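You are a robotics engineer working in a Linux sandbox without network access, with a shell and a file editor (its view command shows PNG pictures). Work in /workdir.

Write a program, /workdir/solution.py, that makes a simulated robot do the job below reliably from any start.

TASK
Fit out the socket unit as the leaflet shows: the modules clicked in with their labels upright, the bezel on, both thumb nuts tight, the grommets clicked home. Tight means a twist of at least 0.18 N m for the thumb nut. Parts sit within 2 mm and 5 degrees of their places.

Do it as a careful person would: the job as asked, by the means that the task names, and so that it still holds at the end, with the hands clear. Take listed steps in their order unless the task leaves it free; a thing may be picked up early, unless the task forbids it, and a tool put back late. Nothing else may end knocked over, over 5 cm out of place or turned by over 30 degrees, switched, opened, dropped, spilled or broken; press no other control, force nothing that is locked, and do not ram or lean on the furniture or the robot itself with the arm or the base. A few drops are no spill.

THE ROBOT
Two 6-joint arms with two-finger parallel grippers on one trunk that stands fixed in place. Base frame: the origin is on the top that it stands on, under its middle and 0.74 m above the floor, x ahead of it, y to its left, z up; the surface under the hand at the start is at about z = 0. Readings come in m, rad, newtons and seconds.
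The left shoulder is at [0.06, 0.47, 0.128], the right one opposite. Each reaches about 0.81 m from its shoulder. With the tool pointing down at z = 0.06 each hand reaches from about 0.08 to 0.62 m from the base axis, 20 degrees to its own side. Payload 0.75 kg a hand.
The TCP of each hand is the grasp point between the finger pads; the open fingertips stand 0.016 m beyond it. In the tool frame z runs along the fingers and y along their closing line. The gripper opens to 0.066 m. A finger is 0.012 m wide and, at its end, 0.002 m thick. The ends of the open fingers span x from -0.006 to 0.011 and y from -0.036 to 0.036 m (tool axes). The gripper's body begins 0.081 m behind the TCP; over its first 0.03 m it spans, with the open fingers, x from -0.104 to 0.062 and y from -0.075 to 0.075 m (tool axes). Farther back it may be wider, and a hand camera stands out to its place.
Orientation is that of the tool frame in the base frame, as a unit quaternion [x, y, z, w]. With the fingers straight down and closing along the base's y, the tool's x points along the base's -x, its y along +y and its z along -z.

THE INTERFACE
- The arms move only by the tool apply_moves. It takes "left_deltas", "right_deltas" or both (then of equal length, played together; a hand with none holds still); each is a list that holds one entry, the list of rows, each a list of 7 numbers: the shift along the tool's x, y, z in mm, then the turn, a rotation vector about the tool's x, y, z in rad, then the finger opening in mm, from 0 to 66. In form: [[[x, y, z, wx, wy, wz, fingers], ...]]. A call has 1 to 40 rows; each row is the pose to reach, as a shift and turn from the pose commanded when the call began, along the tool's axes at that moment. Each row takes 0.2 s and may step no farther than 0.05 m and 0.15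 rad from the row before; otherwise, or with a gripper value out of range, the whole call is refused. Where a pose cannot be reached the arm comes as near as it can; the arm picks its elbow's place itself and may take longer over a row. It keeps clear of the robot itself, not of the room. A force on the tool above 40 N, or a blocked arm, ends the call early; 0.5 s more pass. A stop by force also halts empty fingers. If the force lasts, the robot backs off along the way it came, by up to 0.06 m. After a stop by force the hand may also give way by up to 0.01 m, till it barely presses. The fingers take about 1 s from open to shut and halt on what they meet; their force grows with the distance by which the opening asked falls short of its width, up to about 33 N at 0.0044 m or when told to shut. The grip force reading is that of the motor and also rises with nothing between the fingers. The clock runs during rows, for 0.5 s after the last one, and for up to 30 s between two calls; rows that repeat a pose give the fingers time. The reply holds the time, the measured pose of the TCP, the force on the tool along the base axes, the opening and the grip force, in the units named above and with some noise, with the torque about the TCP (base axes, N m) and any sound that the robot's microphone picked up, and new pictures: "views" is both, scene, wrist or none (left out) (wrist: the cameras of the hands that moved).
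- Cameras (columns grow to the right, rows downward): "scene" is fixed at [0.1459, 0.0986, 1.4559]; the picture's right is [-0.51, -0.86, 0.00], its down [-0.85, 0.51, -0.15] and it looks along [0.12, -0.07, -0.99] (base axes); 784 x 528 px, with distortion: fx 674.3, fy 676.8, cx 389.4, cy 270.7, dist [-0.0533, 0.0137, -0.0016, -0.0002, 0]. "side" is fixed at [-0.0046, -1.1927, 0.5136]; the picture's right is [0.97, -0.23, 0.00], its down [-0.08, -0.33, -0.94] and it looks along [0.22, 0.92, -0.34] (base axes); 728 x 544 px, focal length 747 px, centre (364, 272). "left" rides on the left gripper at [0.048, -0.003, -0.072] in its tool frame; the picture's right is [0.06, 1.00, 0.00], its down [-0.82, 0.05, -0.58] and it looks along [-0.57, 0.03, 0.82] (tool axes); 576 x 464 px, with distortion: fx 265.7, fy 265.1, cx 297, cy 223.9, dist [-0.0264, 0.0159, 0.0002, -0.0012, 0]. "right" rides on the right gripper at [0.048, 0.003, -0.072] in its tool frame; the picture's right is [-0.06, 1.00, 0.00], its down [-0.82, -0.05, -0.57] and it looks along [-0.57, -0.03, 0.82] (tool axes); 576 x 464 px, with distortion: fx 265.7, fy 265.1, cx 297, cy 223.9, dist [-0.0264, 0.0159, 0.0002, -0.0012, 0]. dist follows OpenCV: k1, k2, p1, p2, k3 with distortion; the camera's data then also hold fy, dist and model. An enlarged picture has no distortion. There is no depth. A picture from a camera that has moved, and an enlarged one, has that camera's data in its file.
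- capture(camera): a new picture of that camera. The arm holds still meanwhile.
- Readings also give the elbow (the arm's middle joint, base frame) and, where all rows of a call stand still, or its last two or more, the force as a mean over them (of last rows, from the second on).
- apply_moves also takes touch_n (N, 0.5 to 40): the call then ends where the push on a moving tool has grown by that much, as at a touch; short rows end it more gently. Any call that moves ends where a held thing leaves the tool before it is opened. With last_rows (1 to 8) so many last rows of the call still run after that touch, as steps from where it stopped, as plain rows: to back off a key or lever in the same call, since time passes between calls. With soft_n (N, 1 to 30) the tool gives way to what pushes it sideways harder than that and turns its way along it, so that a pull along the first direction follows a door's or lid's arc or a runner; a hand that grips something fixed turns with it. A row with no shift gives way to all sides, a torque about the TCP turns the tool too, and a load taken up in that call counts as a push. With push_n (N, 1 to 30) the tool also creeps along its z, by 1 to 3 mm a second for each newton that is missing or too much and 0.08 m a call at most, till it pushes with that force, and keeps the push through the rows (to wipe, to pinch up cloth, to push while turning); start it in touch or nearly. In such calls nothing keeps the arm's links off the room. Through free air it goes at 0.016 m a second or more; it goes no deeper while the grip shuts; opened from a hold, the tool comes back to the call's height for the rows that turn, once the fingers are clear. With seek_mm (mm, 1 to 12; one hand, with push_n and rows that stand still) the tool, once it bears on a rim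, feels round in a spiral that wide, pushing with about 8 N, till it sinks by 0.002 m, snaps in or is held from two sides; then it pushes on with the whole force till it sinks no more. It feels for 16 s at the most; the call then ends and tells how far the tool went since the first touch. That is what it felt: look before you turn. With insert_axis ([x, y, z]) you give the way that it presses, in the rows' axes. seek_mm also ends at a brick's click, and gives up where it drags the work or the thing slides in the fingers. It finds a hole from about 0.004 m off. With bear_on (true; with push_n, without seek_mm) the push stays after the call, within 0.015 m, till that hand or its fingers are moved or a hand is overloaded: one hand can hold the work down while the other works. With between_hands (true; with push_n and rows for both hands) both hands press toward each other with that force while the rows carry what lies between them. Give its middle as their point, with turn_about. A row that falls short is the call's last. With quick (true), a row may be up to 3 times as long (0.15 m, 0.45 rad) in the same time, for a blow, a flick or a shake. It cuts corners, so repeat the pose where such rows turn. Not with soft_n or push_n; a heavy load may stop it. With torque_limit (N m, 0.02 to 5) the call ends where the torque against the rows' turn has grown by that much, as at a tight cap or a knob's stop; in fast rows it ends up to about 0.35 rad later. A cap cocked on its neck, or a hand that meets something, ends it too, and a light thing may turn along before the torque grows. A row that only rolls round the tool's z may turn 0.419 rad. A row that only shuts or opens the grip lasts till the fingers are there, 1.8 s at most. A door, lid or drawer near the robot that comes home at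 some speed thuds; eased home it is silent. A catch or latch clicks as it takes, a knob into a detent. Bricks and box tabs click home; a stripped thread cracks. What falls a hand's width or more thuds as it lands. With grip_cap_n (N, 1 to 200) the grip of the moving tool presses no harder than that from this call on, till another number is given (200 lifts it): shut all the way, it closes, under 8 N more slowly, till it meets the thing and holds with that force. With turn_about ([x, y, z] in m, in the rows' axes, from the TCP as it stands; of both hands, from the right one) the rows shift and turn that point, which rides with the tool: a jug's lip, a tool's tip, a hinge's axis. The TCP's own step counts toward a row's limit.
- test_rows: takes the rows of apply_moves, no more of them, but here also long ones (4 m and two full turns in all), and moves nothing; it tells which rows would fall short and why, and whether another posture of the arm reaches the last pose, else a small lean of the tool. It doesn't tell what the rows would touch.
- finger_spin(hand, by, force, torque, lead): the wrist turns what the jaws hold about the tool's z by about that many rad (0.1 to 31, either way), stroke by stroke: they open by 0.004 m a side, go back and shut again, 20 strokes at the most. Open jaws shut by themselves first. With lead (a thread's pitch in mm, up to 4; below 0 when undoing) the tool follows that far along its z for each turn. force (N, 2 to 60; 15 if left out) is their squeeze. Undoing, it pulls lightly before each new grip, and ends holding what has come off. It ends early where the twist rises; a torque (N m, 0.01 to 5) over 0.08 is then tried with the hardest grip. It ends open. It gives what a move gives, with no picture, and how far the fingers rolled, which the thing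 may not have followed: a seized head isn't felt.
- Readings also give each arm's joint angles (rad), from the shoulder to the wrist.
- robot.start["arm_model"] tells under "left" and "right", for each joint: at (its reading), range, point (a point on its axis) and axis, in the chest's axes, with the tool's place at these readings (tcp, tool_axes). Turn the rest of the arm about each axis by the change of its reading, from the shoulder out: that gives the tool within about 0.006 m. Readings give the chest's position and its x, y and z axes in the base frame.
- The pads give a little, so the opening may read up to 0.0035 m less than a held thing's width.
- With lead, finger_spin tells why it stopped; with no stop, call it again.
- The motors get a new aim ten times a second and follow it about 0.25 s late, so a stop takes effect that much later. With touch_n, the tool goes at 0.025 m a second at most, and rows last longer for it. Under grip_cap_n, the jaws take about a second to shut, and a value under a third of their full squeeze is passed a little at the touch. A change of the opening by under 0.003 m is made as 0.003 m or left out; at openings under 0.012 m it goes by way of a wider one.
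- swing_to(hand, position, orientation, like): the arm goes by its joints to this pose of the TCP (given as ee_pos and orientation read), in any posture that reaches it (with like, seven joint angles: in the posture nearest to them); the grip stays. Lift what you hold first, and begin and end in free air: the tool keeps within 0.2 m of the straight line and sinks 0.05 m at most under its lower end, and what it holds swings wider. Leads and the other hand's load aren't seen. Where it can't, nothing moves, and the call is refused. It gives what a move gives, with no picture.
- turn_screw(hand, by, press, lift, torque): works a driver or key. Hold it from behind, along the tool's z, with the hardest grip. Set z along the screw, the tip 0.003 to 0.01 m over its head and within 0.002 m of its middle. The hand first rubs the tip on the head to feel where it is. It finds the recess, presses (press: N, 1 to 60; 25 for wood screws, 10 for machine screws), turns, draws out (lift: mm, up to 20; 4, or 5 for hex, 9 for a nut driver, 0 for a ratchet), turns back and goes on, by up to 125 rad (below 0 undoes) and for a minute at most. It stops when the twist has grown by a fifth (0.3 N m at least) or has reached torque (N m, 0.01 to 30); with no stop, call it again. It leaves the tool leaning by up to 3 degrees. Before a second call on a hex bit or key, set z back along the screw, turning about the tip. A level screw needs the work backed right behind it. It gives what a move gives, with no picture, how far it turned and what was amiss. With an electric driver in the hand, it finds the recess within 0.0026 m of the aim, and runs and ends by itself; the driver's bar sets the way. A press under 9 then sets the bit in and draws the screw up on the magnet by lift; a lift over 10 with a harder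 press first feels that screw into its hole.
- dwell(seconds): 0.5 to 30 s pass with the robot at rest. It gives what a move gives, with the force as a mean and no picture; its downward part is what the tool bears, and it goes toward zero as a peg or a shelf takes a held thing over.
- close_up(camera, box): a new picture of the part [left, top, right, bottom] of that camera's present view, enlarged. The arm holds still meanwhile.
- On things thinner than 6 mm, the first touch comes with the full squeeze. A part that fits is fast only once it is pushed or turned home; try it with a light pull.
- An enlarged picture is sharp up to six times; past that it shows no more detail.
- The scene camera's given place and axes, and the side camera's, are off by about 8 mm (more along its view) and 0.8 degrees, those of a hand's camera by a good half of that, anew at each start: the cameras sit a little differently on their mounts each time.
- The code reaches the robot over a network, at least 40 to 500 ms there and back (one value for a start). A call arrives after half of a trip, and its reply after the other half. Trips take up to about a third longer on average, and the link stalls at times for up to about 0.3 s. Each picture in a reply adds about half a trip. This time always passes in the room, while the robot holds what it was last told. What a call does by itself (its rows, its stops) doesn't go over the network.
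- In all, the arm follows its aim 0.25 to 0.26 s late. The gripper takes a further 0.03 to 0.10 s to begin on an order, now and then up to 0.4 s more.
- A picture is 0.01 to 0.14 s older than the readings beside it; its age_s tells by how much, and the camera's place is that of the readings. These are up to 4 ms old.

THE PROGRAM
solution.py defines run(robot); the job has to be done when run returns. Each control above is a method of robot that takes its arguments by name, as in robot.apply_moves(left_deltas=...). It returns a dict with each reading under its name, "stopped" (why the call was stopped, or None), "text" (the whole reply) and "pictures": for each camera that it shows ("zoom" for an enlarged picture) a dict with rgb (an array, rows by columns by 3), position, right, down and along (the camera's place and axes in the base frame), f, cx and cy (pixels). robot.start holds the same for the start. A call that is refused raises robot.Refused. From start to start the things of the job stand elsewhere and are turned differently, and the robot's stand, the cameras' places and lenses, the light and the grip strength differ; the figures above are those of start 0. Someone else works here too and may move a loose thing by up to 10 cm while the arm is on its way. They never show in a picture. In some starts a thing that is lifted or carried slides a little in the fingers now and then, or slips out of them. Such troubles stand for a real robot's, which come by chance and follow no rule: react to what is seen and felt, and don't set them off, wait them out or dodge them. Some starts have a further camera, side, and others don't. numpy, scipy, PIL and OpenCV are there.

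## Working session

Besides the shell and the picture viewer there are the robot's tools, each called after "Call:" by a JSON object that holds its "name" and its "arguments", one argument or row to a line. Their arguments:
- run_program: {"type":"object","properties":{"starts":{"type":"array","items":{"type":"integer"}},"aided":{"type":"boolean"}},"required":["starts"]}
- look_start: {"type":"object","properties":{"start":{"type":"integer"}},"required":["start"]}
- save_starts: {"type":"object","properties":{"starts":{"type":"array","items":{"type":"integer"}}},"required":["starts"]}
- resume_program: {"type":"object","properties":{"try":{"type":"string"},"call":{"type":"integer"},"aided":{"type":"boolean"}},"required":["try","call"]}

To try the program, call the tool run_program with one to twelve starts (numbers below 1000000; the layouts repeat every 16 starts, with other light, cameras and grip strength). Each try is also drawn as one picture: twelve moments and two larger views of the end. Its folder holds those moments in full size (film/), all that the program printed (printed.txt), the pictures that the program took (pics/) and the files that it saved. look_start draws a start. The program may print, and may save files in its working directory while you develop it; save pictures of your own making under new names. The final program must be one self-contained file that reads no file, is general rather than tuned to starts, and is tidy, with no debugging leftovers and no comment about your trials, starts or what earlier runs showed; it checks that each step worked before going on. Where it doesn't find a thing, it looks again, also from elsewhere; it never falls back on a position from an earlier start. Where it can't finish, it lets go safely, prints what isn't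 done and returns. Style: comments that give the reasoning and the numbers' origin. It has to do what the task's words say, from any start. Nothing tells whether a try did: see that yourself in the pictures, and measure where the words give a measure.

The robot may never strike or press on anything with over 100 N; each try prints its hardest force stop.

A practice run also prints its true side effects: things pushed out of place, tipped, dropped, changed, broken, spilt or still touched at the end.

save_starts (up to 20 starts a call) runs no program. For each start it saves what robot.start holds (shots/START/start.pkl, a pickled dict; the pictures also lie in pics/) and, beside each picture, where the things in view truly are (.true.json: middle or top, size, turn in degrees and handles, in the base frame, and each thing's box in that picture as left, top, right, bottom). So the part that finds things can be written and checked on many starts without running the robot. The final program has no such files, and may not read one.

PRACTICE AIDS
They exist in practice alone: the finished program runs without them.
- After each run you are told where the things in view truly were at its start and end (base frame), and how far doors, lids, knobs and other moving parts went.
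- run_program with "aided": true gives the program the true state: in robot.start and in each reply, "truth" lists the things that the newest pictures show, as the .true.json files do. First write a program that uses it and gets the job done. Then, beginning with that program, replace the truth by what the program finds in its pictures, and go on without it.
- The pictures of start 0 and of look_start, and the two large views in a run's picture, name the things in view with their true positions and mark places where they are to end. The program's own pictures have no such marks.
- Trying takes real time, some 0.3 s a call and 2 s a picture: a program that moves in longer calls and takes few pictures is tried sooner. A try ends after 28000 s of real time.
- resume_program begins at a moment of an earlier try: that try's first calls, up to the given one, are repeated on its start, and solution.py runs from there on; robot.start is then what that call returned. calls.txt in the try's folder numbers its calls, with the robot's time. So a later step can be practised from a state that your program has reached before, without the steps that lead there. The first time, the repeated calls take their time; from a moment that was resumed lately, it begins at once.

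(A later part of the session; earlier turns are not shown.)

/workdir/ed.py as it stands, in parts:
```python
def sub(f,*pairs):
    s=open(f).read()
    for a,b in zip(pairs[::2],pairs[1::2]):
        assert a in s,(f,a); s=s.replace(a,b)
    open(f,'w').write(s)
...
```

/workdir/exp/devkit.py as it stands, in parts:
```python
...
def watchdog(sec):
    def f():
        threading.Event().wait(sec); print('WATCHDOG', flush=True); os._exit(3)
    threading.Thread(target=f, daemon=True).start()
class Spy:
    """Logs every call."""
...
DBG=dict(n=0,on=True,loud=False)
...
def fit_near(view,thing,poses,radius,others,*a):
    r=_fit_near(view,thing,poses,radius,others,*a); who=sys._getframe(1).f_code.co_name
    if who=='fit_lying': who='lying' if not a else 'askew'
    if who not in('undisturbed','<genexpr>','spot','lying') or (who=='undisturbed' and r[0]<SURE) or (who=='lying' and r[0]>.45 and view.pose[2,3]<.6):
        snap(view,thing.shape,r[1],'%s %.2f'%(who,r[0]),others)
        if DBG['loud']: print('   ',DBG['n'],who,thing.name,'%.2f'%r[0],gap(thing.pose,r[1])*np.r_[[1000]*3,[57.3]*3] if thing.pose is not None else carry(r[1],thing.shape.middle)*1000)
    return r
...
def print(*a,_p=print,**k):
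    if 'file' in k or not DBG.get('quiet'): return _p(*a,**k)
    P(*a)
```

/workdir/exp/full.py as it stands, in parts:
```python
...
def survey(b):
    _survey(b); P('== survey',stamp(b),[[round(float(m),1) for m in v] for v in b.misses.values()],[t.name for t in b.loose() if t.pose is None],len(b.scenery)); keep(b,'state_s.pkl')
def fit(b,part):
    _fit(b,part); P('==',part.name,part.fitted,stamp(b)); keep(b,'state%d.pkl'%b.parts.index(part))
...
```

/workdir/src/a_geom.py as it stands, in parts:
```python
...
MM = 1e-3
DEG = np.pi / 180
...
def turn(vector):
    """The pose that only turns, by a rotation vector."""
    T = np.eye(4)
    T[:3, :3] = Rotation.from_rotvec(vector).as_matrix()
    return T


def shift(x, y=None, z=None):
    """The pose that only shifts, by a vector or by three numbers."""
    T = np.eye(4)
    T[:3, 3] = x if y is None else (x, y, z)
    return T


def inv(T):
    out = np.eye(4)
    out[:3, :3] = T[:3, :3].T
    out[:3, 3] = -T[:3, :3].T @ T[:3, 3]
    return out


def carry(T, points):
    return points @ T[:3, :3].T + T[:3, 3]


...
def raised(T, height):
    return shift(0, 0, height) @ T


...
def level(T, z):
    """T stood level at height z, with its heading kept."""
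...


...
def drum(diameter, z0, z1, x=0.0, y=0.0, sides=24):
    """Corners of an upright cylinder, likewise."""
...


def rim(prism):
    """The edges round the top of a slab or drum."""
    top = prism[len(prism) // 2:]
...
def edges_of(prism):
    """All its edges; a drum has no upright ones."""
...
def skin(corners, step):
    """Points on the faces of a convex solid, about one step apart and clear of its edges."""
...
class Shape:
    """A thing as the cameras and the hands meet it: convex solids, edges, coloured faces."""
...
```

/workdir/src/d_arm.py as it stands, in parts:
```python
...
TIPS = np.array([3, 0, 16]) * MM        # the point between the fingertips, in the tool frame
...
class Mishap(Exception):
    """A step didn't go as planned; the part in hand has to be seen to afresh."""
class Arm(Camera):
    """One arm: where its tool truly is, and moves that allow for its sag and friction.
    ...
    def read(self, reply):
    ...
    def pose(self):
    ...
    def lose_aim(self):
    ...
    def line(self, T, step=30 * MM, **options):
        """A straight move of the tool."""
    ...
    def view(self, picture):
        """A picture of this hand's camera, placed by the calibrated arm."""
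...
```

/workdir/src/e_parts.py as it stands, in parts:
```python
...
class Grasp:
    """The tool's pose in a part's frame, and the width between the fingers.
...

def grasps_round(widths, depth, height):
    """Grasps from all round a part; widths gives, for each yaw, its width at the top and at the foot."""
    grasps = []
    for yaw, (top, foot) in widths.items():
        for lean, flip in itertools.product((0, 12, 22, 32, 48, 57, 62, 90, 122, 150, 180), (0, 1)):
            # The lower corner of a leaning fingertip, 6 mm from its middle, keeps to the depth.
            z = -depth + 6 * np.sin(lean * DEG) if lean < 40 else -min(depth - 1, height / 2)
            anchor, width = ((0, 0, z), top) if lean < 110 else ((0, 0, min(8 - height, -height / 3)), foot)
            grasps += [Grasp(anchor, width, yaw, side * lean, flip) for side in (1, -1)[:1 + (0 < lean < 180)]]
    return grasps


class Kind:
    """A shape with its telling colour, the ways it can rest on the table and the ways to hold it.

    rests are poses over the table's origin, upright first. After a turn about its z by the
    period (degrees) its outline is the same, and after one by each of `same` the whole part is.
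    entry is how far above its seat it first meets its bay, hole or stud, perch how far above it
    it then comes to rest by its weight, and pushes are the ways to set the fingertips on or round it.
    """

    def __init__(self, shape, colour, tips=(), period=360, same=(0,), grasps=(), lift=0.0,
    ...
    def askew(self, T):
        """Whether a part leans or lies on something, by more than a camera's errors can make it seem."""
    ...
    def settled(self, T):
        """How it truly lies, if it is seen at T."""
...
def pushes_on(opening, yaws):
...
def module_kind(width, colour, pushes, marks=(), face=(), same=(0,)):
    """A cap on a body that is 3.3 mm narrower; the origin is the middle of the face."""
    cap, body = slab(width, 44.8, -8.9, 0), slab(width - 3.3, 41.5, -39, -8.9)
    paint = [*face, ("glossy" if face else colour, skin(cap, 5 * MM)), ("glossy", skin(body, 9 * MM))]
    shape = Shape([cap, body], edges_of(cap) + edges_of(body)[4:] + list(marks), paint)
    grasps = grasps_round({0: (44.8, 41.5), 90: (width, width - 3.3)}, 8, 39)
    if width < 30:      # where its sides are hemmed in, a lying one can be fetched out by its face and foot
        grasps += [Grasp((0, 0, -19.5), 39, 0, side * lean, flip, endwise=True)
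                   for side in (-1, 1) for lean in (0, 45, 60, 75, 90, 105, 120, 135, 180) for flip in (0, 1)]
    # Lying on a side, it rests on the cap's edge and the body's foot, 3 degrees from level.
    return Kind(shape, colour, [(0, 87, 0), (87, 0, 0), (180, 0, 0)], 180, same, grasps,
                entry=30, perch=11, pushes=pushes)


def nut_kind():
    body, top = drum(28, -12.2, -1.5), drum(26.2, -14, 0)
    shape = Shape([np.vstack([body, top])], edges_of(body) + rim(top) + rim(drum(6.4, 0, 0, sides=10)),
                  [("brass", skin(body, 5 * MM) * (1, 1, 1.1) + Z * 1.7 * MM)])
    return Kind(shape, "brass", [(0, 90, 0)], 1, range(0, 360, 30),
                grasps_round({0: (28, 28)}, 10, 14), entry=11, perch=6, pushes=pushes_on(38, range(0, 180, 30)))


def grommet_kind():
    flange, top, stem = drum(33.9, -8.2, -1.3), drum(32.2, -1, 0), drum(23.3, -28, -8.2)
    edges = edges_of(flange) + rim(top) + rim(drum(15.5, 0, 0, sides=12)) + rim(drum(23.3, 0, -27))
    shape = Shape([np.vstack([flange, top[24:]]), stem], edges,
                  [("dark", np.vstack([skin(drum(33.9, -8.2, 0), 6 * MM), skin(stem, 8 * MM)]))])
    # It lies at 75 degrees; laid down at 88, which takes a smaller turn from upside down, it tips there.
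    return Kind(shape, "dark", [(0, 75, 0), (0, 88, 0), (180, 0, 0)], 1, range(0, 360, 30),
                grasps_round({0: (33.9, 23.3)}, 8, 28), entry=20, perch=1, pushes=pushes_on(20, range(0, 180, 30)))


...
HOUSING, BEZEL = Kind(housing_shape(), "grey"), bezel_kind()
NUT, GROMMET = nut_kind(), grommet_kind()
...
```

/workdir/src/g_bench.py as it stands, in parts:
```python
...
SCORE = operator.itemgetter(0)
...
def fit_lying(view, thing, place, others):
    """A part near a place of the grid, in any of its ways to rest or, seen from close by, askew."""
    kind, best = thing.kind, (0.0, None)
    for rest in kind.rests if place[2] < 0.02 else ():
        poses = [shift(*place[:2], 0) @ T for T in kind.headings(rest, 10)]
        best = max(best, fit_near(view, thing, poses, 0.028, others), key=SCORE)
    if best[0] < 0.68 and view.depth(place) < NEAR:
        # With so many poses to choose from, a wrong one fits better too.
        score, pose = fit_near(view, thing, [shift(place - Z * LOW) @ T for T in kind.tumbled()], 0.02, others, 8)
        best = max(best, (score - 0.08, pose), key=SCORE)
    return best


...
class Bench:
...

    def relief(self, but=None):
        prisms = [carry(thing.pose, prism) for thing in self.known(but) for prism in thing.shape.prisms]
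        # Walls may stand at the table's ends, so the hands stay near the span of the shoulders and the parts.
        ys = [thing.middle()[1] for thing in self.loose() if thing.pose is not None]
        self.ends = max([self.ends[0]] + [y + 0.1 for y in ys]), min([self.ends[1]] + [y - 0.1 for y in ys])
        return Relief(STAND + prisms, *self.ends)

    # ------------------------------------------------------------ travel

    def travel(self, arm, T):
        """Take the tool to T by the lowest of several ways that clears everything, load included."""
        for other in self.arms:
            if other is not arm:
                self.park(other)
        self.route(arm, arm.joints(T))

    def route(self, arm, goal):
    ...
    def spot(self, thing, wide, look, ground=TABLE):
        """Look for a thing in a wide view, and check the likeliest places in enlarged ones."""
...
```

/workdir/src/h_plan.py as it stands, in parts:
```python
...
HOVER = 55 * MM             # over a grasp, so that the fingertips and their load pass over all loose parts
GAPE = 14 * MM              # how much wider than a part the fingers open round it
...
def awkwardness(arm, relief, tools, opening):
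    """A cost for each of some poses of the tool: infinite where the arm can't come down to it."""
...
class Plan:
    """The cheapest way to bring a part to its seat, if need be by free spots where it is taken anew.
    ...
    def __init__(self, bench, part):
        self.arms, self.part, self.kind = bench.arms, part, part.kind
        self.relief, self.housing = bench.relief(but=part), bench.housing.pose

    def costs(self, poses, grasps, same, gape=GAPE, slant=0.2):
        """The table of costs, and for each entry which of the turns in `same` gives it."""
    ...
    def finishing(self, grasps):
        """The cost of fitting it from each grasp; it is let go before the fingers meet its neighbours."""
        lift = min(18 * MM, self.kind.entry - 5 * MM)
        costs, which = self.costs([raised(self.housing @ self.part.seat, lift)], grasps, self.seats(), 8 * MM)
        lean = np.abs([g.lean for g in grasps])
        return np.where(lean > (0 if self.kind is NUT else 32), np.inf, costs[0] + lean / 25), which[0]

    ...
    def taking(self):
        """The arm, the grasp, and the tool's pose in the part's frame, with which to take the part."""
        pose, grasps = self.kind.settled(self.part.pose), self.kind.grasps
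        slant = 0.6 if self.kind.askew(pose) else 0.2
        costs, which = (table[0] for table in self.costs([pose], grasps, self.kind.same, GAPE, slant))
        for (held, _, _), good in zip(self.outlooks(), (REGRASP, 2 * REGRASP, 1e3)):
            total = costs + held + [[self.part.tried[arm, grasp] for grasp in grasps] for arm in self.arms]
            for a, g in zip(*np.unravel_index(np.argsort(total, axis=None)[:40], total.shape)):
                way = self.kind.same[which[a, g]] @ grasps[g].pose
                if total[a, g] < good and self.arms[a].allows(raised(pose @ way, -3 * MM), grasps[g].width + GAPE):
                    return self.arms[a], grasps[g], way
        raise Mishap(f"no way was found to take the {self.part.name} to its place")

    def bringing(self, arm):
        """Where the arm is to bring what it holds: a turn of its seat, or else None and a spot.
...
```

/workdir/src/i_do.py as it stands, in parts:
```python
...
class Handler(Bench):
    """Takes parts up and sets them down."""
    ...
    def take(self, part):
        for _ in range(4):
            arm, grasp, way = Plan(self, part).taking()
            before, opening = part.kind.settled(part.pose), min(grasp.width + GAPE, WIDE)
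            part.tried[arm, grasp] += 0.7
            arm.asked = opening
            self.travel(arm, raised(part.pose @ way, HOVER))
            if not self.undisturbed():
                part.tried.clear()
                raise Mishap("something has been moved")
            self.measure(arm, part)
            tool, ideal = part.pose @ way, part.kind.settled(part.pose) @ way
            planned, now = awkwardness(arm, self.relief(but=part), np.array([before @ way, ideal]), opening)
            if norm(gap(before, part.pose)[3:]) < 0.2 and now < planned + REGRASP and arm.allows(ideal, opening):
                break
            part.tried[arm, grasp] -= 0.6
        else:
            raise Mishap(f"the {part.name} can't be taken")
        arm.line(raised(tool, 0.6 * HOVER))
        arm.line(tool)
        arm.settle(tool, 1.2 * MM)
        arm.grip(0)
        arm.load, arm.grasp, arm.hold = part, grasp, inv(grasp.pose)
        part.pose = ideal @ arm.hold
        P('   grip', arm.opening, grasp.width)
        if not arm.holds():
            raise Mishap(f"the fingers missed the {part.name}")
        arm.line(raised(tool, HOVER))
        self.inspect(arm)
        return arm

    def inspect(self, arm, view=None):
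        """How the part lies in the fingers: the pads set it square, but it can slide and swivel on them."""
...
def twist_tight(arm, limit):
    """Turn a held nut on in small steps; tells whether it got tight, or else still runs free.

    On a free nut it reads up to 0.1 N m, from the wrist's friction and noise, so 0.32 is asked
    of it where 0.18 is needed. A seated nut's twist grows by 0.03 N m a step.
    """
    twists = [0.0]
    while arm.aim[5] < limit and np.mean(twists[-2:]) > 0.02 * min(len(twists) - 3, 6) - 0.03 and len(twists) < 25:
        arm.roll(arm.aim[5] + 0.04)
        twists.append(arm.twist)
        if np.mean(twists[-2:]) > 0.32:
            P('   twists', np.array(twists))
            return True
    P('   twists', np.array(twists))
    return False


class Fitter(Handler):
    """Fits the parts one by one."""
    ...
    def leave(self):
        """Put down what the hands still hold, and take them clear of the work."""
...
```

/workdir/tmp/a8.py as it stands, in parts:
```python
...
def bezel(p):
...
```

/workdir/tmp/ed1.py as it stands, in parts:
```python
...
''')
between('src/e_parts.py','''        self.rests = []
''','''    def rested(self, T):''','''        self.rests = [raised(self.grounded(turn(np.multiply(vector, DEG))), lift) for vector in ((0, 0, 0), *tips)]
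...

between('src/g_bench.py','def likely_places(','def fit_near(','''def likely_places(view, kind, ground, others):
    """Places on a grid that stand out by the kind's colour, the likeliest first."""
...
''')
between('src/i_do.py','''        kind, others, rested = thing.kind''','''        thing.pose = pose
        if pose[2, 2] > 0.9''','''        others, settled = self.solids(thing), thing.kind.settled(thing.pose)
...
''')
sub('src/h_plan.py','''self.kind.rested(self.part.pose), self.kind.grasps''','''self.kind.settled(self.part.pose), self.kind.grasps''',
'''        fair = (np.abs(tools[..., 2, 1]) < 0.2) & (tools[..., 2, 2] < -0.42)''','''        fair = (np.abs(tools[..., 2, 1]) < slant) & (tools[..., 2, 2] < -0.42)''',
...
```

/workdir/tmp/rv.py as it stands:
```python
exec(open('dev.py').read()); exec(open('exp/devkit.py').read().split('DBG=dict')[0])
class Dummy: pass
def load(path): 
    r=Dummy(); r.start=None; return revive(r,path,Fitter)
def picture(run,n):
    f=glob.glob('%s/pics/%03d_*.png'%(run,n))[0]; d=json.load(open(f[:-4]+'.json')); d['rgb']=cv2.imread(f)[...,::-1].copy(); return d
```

```bash
cd /workdir && python - <<'EOF'
exec(open('ed.py').read())
sub('src/e_parts.py',
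'''def grasps_round(widths, depth, height):
    """Grasps from all round a part; widths gives, for each yaw, its width at the top and at the foot."""
''','''def grasps_round(widths, depth, height, past=0):
    """Grasps from all round a part; widths gives, for each yaw, its width at the top and at the foot.

    Coming from the side, the fingertips reach past a round part's axis, so that it can't squirt out.
    """
''',
'''            z = -depth + 6 * np.sin(lean * DEG) if lean < 40 else -min(depth - 1, height / 2)
            anchor, width = ((0, 0, z), top) if lean < 110 else ((0, 0, min(8 - height, -height / 3)), foot)
            grasps += [Grasp(anchor, width, yaw, side * lean, flip) for side in (1, -1)[:1 + (0 < lean < 180)]]
''','''            x, z = (0, -depth + 6 * np.sin(lean * DEG)) if lean < 40 else (-past, -min(depth - 1, height / 3))
            z, width = (z, top) if lean < 110 else (min(8 - height, -height / 3), foot)
            grasps += [Grasp((side * x * (lean < 180), 0, z), width, yaw, side * lean, flip)
                       for side in (1, -1)[:1 + (0 < lean < 180)]]
''',
'''    shape = Shape([np.vstack([body, top])], edges_of(body) + rim(top) + rim(drum(6.4, 0, 0, sides=10)),
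                  [("brass", skin(body, 5 * MM) * (1, 1, 1.1) + Z * 1.7 * MM)])
    return Kind(shape, "brass", [(0, 90, 0)], 1, range(0, 360, 30),
                grasps_round({0: (28, 28)}, 10, 14), entry=11, perch=6, pushes=pushes_on(38, range(0, 180, 30)))
''','''    shape = Shape([np.vstack([body, faces])], edges_of(body) + edges_of(faces) + edges_of(drum(6.4, -14, 0, sides=10)),
                  [("brass", (skin(body, 5 * MM) + Z * 1.5 * MM) * (1, 1, 1.31))])
    kind = Kind(shape, "brass", [(0, 90, 0)], 1, range(0, 360, 30), grasps_round({0: (28, 28)}, 10, 14, past=3),
                entry=11, perch=6, pushes=pushes_on(38, range(0, 180, 30)))
    kind.same += [T @ shift(0, 0, -14 * MM) @ turn(X * np.pi) for T in kind.same]       # both faces are alike
    return kind
''',
'body, top = drum(28, -12.2, -1.5), drum(26.2, -14, 0)','body, faces = drum(28, -12.2, -1.5), drum(26.2, -14, 0)',
'''grasps_round({0: (33.9, 23.3)}, 8, 28), entry=20, perch=1, pushes=pushes_on(20, range(0, 180, 30)))''',
'''grasps_round({0: (33.9, 23.3)}, 8, 28, past=3),
                entry=20, perch=1, pushes=pushes_on(20, range(0, 180, 30)))''')
sub('src/g_bench.py',
'''        best = max(best, (score - 0.08, pose), key=SCORE)
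''','''        if abs(carry(pose, thing.shape.middle)[2] - place[2]) < 0.03:
            best = max(best, (score - 0.08, pose), key=SCORE)
''',
'''    # ------------------------------------------------------------ travel
''','''    def way_out(self, part):
        """The shift that takes a part out from under the fitted bezel, which juts out by up to 6 mm."""
        corners = carry(inv(self.housing.pose) @ part.pose, part.shape.corners)
        under = BEZEL.shape.corners.max(axis=0)[:2] + 2 * MM - np.abs(corners[:, :2]).min(axis=0)
        if self.bezel.lift is None or corners[:, 2].mean() > 0 or under.min() < 0:
            return np.eye(4)
        return shift(self.housing.pose[:3, under.argmin()] * np.sign(corners[0, under.argmin()]) * 6 * MM)

    # ------------------------------------------------------------ travel
''')
sub('src/h_plan.py',
'''        self.relief, self.housing = bench.relief(but=part), bench.housing.pose
''','''        self.relief, self.housing, self.out = bench.relief(but=part), bench.housing.pose, bench.way_out(part)
''',
'''pose, grasps = self.kind.settled(self.part.pose), self.kind.grasps''','''pose, grasps = self.out @ self.kind.settled(self.part.pose), self.kind.grasps''')
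sub('src/i_do.py',
'''            self.travel(arm, raised(part.pose @ way, HOVER))
''','''            self.travel(arm, raised(self.way_out(part) @ part.pose @ way, HOVER))
''',
'''            tool, ideal = part.pose @ way, part.kind.settled(part.pose) @ way
            planned, now = awkwardness(arm, self.relief(but=part), np.array([before @ way, ideal]), opening)
''','''            tool, ideal, out = part.pose @ way, part.kind.settled(part.pose) @ way, self.way_out(part)
            planned, now = awkwardness(arm, self.relief(but=part), out @ np.array([before @ way, ideal]), opening)
''',
'''        arm.line(raised(tool, 0.6 * HOVER))
''','''        arm.line(raised(out @ out @ tool, 0.6 * HOVER))
''',
'''        arm.line(raised(tool, HOVER))
        self.inspect(arm)
        return arm
''','''        if out[:3, 3].any():
            arm.line(raised(out @ out @ tool, 5 * MM))
        arm.line(raised(out @ out @ tool, HOVER))
        self.inspect(arm)
        return arm
''',
'''    of it where 0.18 is needed. A seated nut's twist grows by 0.03 N m a step.
    """
    twists = [0.0]
    while arm.aim[5] < limit and np.mean(twists[-2:]) > 0.02 * min(len(twists) - 3, 6) - 0.03 and len(twists) < 25:
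''','''    of it where 0.18 is needed. A seated nut's twist grows by 0.03 N m a step, but it dips
    for some steps where the fingers slide off one of the nut's ridges.
    """
    twists = [0.0]
    while arm.aim[5] < limit and len(twists) < 25 and (
            np.mean(twists[-2:]) > 0.02 * min(len(twists) - 3, 6) - 0.03 or np.sum(np.array(twists) > 0.13) > 1):
''')
EOF
cat dev.py; cat tmp/p2.py | head -40
```

```text
import sys,pickle,glob,json,time,os
import numpy as np, cv2
np.set_printoptions(precision=2,suppress=True,linewidth=200)
_src=''.join(open(f).read() for f in sorted(glob.glob('/workdir/src/[a-y]_*.py')))
open('/workdir/tmp/_lib.py','w').write(_src)
exec(compile(_src,'/workdir/tmp/_lib.py','exec'))
from tools_mont import mont
def canvas(v,sc=1,gamma=.75):
    return cv2.resize((255*(v.rgb[...,::-1]/255.)**gamma).astype('u1'),None,fx=sc,fy=sc,interpolation=cv2.INTER_CUBIC)
def dots(im,v,pts,sc=1,col=(0,0,255),r=7):
    for u in v.project(pts):
        if np.abs(u).max()<3000: cv2.circle(im,tuple(np.round(((u+.5)*sc-.5)*8).astype(int).tolist()),r,col,-1,cv2.LINE_AA,3)
    return im
def overlay(v,shape,T,sc=1,im=None,col=(0,0,255),others=()):
    if im is None: im=canvas(v,sc)
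    return dots(im,v,carry(T,shape.points[v.shows(shape,T,shape.points,others)]),sc,col)
def plot(series,size=(260,260),title=''):
    im=np.full((size[1],size[0],3),255,'u1'); P=np.vstack([np.c_[x,y] for x,y in series]); lo,hi=P.min(0),P.max(0)+1e-9
    f=lambda p:tuple(int(v) for v in (15+(p[0]-lo[0])/(hi[0]-lo[0])*(size[0]-30),size[1]-15-(p[1]-lo[1])/(hi[1]-lo[1])*(size[1]-45)))
    cv2.line(im,f((0,lo[1])),f((0,hi[1])),(200,200,200)); cv2.line(im,f((lo[0],0)),f((hi[0],0)),(200,200,200)); cv2.rectangle(im,(0,0),(size[0]-1,size[1]-1),(0,0,0))
    for (x,y),c in zip(series,[(255,0,0),(0,140,0),(0,0,255),(0,0,0),(200,0,200),(0,160,200)]*5):
        for p in zip(x,y): cv2.circle(im,f(p),2,c,-1)
    cv2.putText(im,'%s x %.3g..%.3g y %.3g..%.3g'%(title,lo[0],hi[0],lo[1],hi[1]),(3,14),0,.38,(0,0,0)); return im
exec(open('tmp/rv.py').read())
b=load(sys.argv[1]); p=b.parts[int(sys.argv[2])]; pl=Plan(b,p); arm=b.arms[int(sys.argv[3])]; pose=p.kind.rested(p.pose)
for g in p.kind.grasps:
    T=pose@g.pose
    if T[2,2]>-.42 or abs(T[2,1])>.2: continue
    q=arm.joints(T); pts,r=hand_points(round((g.width+GAPE)/MM))
    s=np.array([pl.relief.spare(T[None],pts[k:k+1],r[k:k+1])[0] for k in range(len(pts))]); k=s.argmin()
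    print(g.yaw,g.lean,g.flip,reachable(arm,q),reachable(arm,arm.joints(raised(T,HOVER))),q,'%.0f'%(s[k]*1000),pts[k]*1000,carry(T,pts[k])*1000)
```

```bash
cd /workdir && cat > tmp/p3.py <<'EOF'
exec(open('tmp/rv.py').read())
P=lambda *a:None
b=load('runs/038_start71/state11.pkl'); 
for a in b.arms: a.allows=lambda *k:True
for t in b.parts: t.tried=collections.Counter()
H=b.housing.pose
def test(k,pose,label):
    p=b.parts[k]; old=p.pose; p.pose=pose; t0=time.time()
    try:
        pl=Plan(b,p); arm,g,way=pl.taking(); T=pl.out@p.kind.settled(pose)@way
        c=awkwardness(arm,pl.relief,T[None],g.width+GAPE)[0]
        arm.load,arm.grasp,arm.hold=p,g,inv(g.pose); p.read=True; same,spot=Plan(b,p).bringing(arm); arm.load=None
        print(label,arm.name,'lean',g.lean,'tool z',T[:3,2],'out',pl.out[:3,3]*1000,'cost %.1f'%c,'->',None if spot is None else (spot[:3,3],spot[2,2].round(2)),'%.1fs'%(time.time()-t0))
    except Mishap as m: print(label,m)
    p.pose=old
test(11,b.parts[11].pose,'found')
for k,kind in((11,NUT),(12,GROMMET)):
  for ri,rest in enumerate(kind.rests):
    if k==12 and ri==2: continue
    for ang in ((0,) if abs(rest[2,2])>.9 else (0,45,90,180,270)):
        R=turn(Z*ang*DEG)@rest; c=carry(R,kind.shape.corners)
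        for where,(x,y) in dict(wall=(.02,-.0622-c[:,1].max()),end=(-.1252-c[:,0].max(),0),free=(.0,-.15)).items():
            test(k,level(H,0)@shift(x,y,0)@R,'%s rest%d ang%d %s'%(b.parts[k].name,ri,ang,where))
EOF
timeout 560 python tmp/p3.py
```

```text
found left lean -48 tool z [-0.66 -0.09 -0.74] out [ 5.95  0.78 -0.01] cost 1.4 -> (array([0.2 , 0.2 , 0.01]), np.float64(1.0)) 1.5s
second thumb nut rest0 ang0 wall left lean -32 tool z [-0.53 -0.07 -0.85] out [ 5.95  0.78 -0.01] cost 0.5 -> (array([0.25, 0.1 , 0.01]), np.float64(1.0)) 1.4s
second thumb nut rest0 ang0 end right lean -32 tool z [-0.07  0.53 -0.85] out [ 0.77 -5.95 -0.02] cost 1.1 -> (array([0.3 , 0.05, 0.01]), np.float64(1.0)) 1.5s
second thumb nut rest0 ang0 free left lean 0 tool z [ 0. -0. -1.] out [0. 0. 0.] cost 0.4 -> None 0.1s
second thumb nut rest1 ang0 wall no way was found to take the second thumb nut to its place
second thumb nut rest1 ang0 end right lean 48 tool z [-0.09  0.66 -0.74] out [ 0.77 -5.95 -0.02] cost 2.0 -> (array([0.3 , 0.1 , 0.01]), np.float64(1.0)) 3.3s
second thumb nut rest1 ang0 free left lean -90 tool z [-0.  0. -1.] out [0. 0. 0.] cost 0.0 -> (array([0.26, 0.1 , 0.01]), np.float64(-0.0)) 5.1s
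second thumb nut rest1 ang45 wall no way was found to take the second thumb nut to its place
second thumb nut rest1 ang45 end no way was found to take the second thumb nut to its place
second thumb nut rest1 ang45 free left lean -90 tool z [-0.  0. -1.] out [0. 0. 0.] cost 0.0 -> (array([0.26, 0.1 , 0.01]), np.float64(-0.0)) 5.6s
second thumb nut rest1 ang90 wall left lean -48 tool z [-0.66 -0.09 -0.74] out [ 5.95  0.78 -0.01] cost 1.4 -> (array([0.2 , 0.2 , 0.01]), np.float64(1.0)) 1.5s
second thumb nut rest1 ang90 end no way was found to take the second thumb nut to its place
second thumb nut rest1 ang90 free left lean -48 tool z [-0.66 -0.09 -0.74] out [0. 0. 0.] cost 1.4 -> (array([0.2 , 0.2 , 0.01]), np.float64(1.0)) 1.5s
second thumb nut rest1 ang180 wall no way was found to take the second thumb nut to its place
second thumb nut rest1 ang180 end right lean -48 tool z [-0.09  0.66 -0.74] out [ 0.77 -5.95 -0.02] cost 2.0 -> (array([0.3 , 0.1 , 0.01]), np.float64(1.0)) 3.6s
second thumb nut rest1 ang180 free left lean -90 tool z [ 0. -0. -1.] out [0. 0. 0.] cost 0.0 -> (array([0.26, 0.1 , 0.01]), np.float64(-0.0)) 5.0s
second thumb nut rest1 ang270 wall left lean -48 tool z [-0.66 -0.09 -0.74] out [ 5.95  0.78 -0.01] cost 1.4 -> (array([0.2 , 0.2 , 0.01]), np.float64(1.0)) 1.5s
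second thumb nut rest1 ang270 end no way was found to take the second thumb nut to its place
second thumb nut rest1 ang270 free left lean -48 tool z [-0.66 -0.09 -0.74] out [0. 0. 0.] cost 1.4 -> (array([0.2 , 0.2 , 0.01]), np.float64(1.0)) 1.6s
first grommet rest0 ang0 wall left lean -32 tool z [-0.53 -0.07 -0.85] out [ 5.95  0.78 -0.01] cost 8.6 -> None 2.5s
first grommet rest0 ang0 end right lean -22 tool z [-0.05  0.37 -0.93] out [ 0.77 -5.95 -0.02] cost 0.2 -> None 0.1s
first grommet rest0 ang0 free right lean 0 tool z [-0.  0. -1.] out [0. 0. 0.] cost 0.0 -> None 0.1s
first grommet rest1 ang0 wall no way was found to take the first grommet to its place
first grommet rest1 ang0 end right lean -122 tool z [-0.09  0.73 -0.68] out [ 0.77 -5.95 -0.02] cost 1.0 -> (array([ 0.16, -0.2 ,  0.02]), np.float64(0.26)) 5.3s
first grommet rest1 ang0 free left lean -32 tool z [ 0.09 -0.68 -0.73] out [0. 0. 0.] cost 1.0 -> None 0.1s
first grommet rest1 ang45 wall no way was found to take the first grommet to its place
first grommet rest1 ang45 end right lean 122 tool z [-0.58  0.45 -0.68] out [ 0.77 -5.95 -0.02] cost 1.3 -> (array([ 0.16, -0.2 ,  0.02]), np.float64(0.26)) 5.1s
first grommet rest1 ang45 free right lean -57 tool z [ 0.24 -0.19 -0.95] out [0. 0. 0.] cost 0.7 -> (array([ 0.3 , -0.1 ,  0.03]), np.float64(1.0)) 1.1s
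first grommet rest1 ang90 wall left lean 122 tool z [-0.73 -0.09 -0.68] out [ 5.95  0.78 -0.01] cost 0.5 -> (array([0.34, 0.19, 0.02]), np.float64(0.26)) 4.7s
first grommet rest1 ang90 end no way was found to take the first grommet to its place
first grommet rest1 ang90 free right lean 57 tool z [ 0.31  0.04 -0.95] out [0. 0. 0.] cost 0.1 -> (array([ 0.3 , -0.1 ,  0.03]), np.float64(1.0)) 1.1s
first grommet rest1 ang180 wall no way was found to take the first grommet to its place
first grommet rest1 ang180 end right lean -22 tool z [-0.1   0.79 -0.6 ] out [ 0.77 -5.95 -0.02] cost 1.0 -> None 0.1s
first grommet rest1 ang180 free right lean 32 tool z [-0.09  0.68 -0.73] out [0. 0. 0.] cost 0.4 -> None 0.1s
first grommet rest1 ang270 wall left lean -22 tool z [-0.79 -0.1  -0.6 ] out [ 5.95  0.78 -0.01] cost 0.4 -> None 0.1s
first grommet rest1 ang270 end no way was found to take the first grommet to its place
first grommet rest1 ang270 free left lean -32 tool z [-0.68 -0.09 -0.73] out [0. 0. 0.] cost 0.3 -> None 0.1s
first grommet rest3 ang0 wall no way was found to take the first grommet to its place
first grommet rest3 ang0 end right lean -150 tool z [-0.06  0.5  -0.87] out [ 0.77 -5.95 -0.02] cost 0.6 -> (array([ 0.3, -0.1,  0. ]), np.float64(-1.0)) 4.8s
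first grommet rest3 ang0 free right lean 180 tool z [-0.  0. -1.] out [0. 0. 0.] cost 0.0 -> (array([ 0.3, -0.1,  0. ]), np.float64(-1.0)) 4.7s
```

```bash
cd /workdir && python - <<'EOF'
exec(open('ed.py').read())
sub('src/e_parts.py',
'''class Kind:
''','''def grasps_endwise(height, leans):
    """Where its sides are hemmed in, a lying part can be fetched out by its face and its foot."""
    return [Grasp((0, 0, -height / 2), height, 0, lean, flip, endwise=True) for lean in leans for flip in (0, 1)]


class Kind:
''',
'''    if width < 30:      # where its sides are hemmed in, a lying one can be fetched out by its face and foot
        grasps += [Grasp((0, 0, -19.5), 39, 0, side * lean, flip, endwise=True)
                   for side in (-1, 1) for lean in (0, 45, 60, 75, 90, 105, 120, 135, 180) for flip in (0, 1)]
''','''    grasps += grasps_endwise(39, range(0, 360, 15 if width < 30 else 30))
''',
'''    kind = Kind(shape, "brass", [(0, 90, 0)], 1, range(0, 360, 30), grasps_round({0: (28, 28)}, 10, 14, past=3),
''','''    grasps = grasps_round({0: (28, 28)}, 10, 14, past=3) + grasps_endwise(14, (0, 15))
    kind = Kind(shape, "brass", [(0, 90, 0)], 1, range(0, 360, 30), grasps,
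''',
'''    return Kind(shape, "dark", [(0, 75, 0), (0, 88, 0), (180, 0, 0)], 1, range(0, 360, 30),
                grasps_round({0: (33.9, 23.3)}, 8, 28, past=3),
''','''    grasps = grasps_round({0: (33.9, 23.3)}, 8, 28, past=3) + grasps_endwise(28, (0, 15))
    return Kind(shape, "dark", [(0, 75, 0), (0, 88, 0), (180, 0, 0)], 1, range(0, 360, 30), grasps,
''')
sub('src/h_plan.py','''        return np.where(lean > (0 if self.kind is NUT else 32), np.inf, costs[0] + lean / 25), which[0]''',
'''        return np.where(lean > (0 if self.kind is NUT else 32), np.inf, costs[0] + lean / 25), which[0]''')
EOF
timeout 560 python tmp/p3.py | grep -v free
```

```text
found left lean -48 tool z [-0.66 -0.09 -0.74] out [ 5.95  0.78 -0.01] cost 1.4 -> (array([0.2 , 0.2 , 0.01]), np.float64(1.0)) 1.4s
second thumb nut rest0 ang0 wall left lean -32 tool z [-0.53 -0.07 -0.85] out [ 5.95  0.78 -0.01] cost 0.5 -> (array([0.25, 0.1 , 0.01]), np.float64(1.0)) 1.3s
second thumb nut rest0 ang0 end right lean -32 tool z [-0.07  0.53 -0.85] out [ 0.77 -5.95 -0.02] cost 1.1 -> (array([0.3 , 0.05, 0.01]), np.float64(1.0)) 1.4s
second thumb nut rest1 ang0 wall left lean 15 tool z [-0.7  -0.09 -0.71] out [ 5.95  0.78 -0.01] cost 0.4 -> (array([0.24, 0.1 , 0.01]), np.float64(0.0)) 5.7s
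second thumb nut rest1 ang0 end right lean 48 tool z [-0.09  0.66 -0.74] out [ 0.77 -5.95 -0.02] cost 2.0 -> (array([0.3 , 0.1 , 0.01]), np.float64(1.0)) 3.0s
second thumb nut rest1 ang45 wall no way was found to take the second thumb nut to its place
second thumb nut rest1 ang45 end no way was found to take the second thumb nut to its place
second thumb nut rest1 ang90 wall left lean -48 tool z [-0.66 -0.09 -0.74] out [ 5.95  0.78 -0.01] cost 1.4 -> (array([0.2 , 0.2 , 0.01]), np.float64(1.0)) 1.3s
second thumb nut rest1 ang90 end right lean 0 tool z [-0.06  0.5  -0.87] out [ 0.77 -5.95 -0.02] cost 0.6 -> (array([ 0.31, -0.1 ,  0.01]), np.float64(-0.0)) 6.5s
second thumb nut rest1 ang180 wall left lean 15 tool z [-0.7  -0.09 -0.71] out [ 5.95  0.78 -0.01] cost 0.4 -> (array([0.24, 0.1 , 0.01]), np.float64(0.0)) 6.6s
second thumb nut rest1 ang180 end right lean 48 tool z [-0.09  0.66 -0.74] out [ 0.77 -5.95 -0.02] cost 2.0 -> (array([0.3 , 0.1 , 0.01]), np.float64(1.0)) 3.7s
second thumb nut rest1 ang270 wall left lean -48 tool z [-0.66 -0.09 -0.74] out [ 5.95  0.78 -0.01] cost 1.4 -> (array([0.2 , 0.2 , 0.01]), np.float64(1.0)) 1.3s
second thumb nut rest1 ang270 end right lean 0 tool z [-0.06  0.5  -0.87] out [ 0.77 -5.95 -0.02] cost 0.6 -> (array([ 0.31, -0.1 ,  0.01]), np.float64(-0.0)) 6.8s
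first grommet rest0 ang0 wall left lean -32 tool z [-0.53 -0.07 -0.85] out [ 5.95  0.78 -0.01] cost 8.6 -> None 2.9s
first grommet rest0 ang0 end right lean -22 tool z [-0.05  0.37 -0.93] out [ 0.77 -5.95 -0.02] cost 0.2 -> None 0.1s
first grommet rest1 ang0 wall no way was found to take the first grommet to its place
first grommet rest1 ang0 end right lean -122 tool z [-0.09  0.73 -0.68] out [ 0.77 -5.95 -0.02] cost 1.0 -> (array([ 0.16, -0.2 ,  0.02]), np.float64(0.26)) 5.4s
first grommet rest1 ang45 wall no way was found to take the first grommet to its place
first grommet rest1 ang45 end right lean -122 tool z [-0.58  0.45 -0.68] out [ 0.77 -5.95 -0.02] cost 1.3 -> (array([ 0.16, -0.2 ,  0.02]), np.float64(0.26)) 5.2s
first grommet rest1 ang90 wall left lean 122 tool z [-0.73 -0.09 -0.68] out [ 5.95  0.78 -0.01] cost 0.5 -> (array([0.34, 0.19, 0.02]), np.float64(0.26)) 4.5s
first grommet rest1 ang90 end no way was found to take the first grommet to its place
first grommet rest1 ang180 wall no way was found to take the first grommet to its place
first grommet rest1 ang180 end right lean -22 tool z [-0.1   0.79 -0.6 ] out [ 0.77 -5.95 -0.02] cost 1.0 -> None 0.1s
first grommet rest1 ang270 wall left lean -22 tool z [-0.79 -0.1  -0.6 ] out [ 5.95  0.78 -0.01] cost 0.4 -> None 0.0s
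first grommet rest1 ang270 end no way was found to take the first grommet to its place
first grommet rest3 ang0 wall no way was found to take the first grommet to its place
first grommet rest3 ang0 end right lean -150 tool z [-0.06  0.5  -0.87] out [ 0.77 -5.95 -0.02] cost 0.6 -> (array([ 0.3, -0.1,  0. ]), np.float64(-1.0)) 4.6s
```

```bash
cd /workdir && python - <<'EOF'
exec(open('ed.py').read())
sub('src/e_parts.py','''    grasps += grasps_endwise(39, range(0, 360, 15 if width < 30 else 30))
''','''    if width < 30:
        grasps += grasps_endwise(39, range(0, 360, 15))
''')
sub('src/h_plan.py','slant = 0.6 if self.kind.askew(pose) else 0.2','slant = 0.6 if self.kind.askew(pose) else 0.3')
EOF
cat > exp/drop.py <<'EOF'
import random as _r
DROP=dict(count=None,done=set(),part=None)
_rows=Arm.play_rows
def play_rows(a,rows,aim,**o):
    moving=np.abs(np.array(rows)[:,:3]).max()>8 and not o
    if a.load and moving and a.asked==0:
        if DROP['part'] is not a.grasp:
            DROP['part']=a.grasp; DROP['count']=_r.choice([0,1,1,1,1,1,2,2,3]) if a.load.name not in DROP['done'] and _r.random()<.75 else None
        if DROP['count'] is not None:
            DROP['count']-=1
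            if DROP['count']<0:
                DROP['count']=None; DROP['done'].add(a.load.name); n=_r.randrange(max(1,len(rows)-4),len(rows)+1) if _r.random()<.4 else _r.randrange(1,len(rows)+1)
                w=min(66,a.opening/MM+7); R=[[float(v) for v in (*r,0 if k<n-2 else w)] for k,r in enumerate(rows[:n])]; R.append(R[-1])
                r=a.robot.apply_moves(**{a.name+'_deltas':[R]}); a.read(r)
                a.read(a.robot.apply_moves(**{a.name+'_deltas':[[[0,0,0,0,0,0,0]]]})); a.lose_aim()
                P('DROPPED',a.load.name,n,len(rows),carry(a.pose,TIPS)*1000,'call',len(a.robot.log))
                raise Mishap('dropped')
    return _rows(a,rows,aim,**o)
Arm.play_rows=play_rows
_release=Handler.release
def release(b,arm,gape): _release(b,arm,gape); DROP['part']=None
Handler.release=release
def run(robot):
    watchdog(6500); robot=Spy(robot); DBG['quiet']=DBG['loud']=True; _r.seed(int(robot.start['left_ee_pos'][0]*1e4)+SEED)
    try:
        b=Fitter(robot); b.survey(); res=[]
        for p in b.parts:
            if time.time()-robot.t0>4800: break
            n=len(robot.log); b.fit(p); DROP['part']=None; res.append('%s%s%d'%('D' if p.name in DROP['done'] else '-','+' if p.fitted else 'FAIL',len(robot.log)-n))
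            if not p.fitted:
                b.leave()
                if p is b.bezel: break
        b.leave(); DBG['quiet']=False; sys.stdout.write(' '.join(res)+'\n')
    finally: pickle.dump(robot.log,open('log.pkl','wb'))
def print(*a,**k):
    if 'file' in k: return __builtins__['print'](*a,**k) if isinstance(__builtins__,dict) else __builtins__.print(*a,**k)
    P(*a)
SEED=0
EOF
python - <<'EOF'
exec(open('/workdir/ed.py').read())
sub('/workdir/exp/devkit.py',"(who=='lying' and r[0]>.45 and view.pose[2,3]<.6)","(who=='lying' and r[0]>.45)")
EOF
cd /workdir; python build.py exp/devkit.py exp/full.py exp/drop.py; rm -rf tmp/src_041; cp -r src tmp/src_041
```

```text
2254 lines
```

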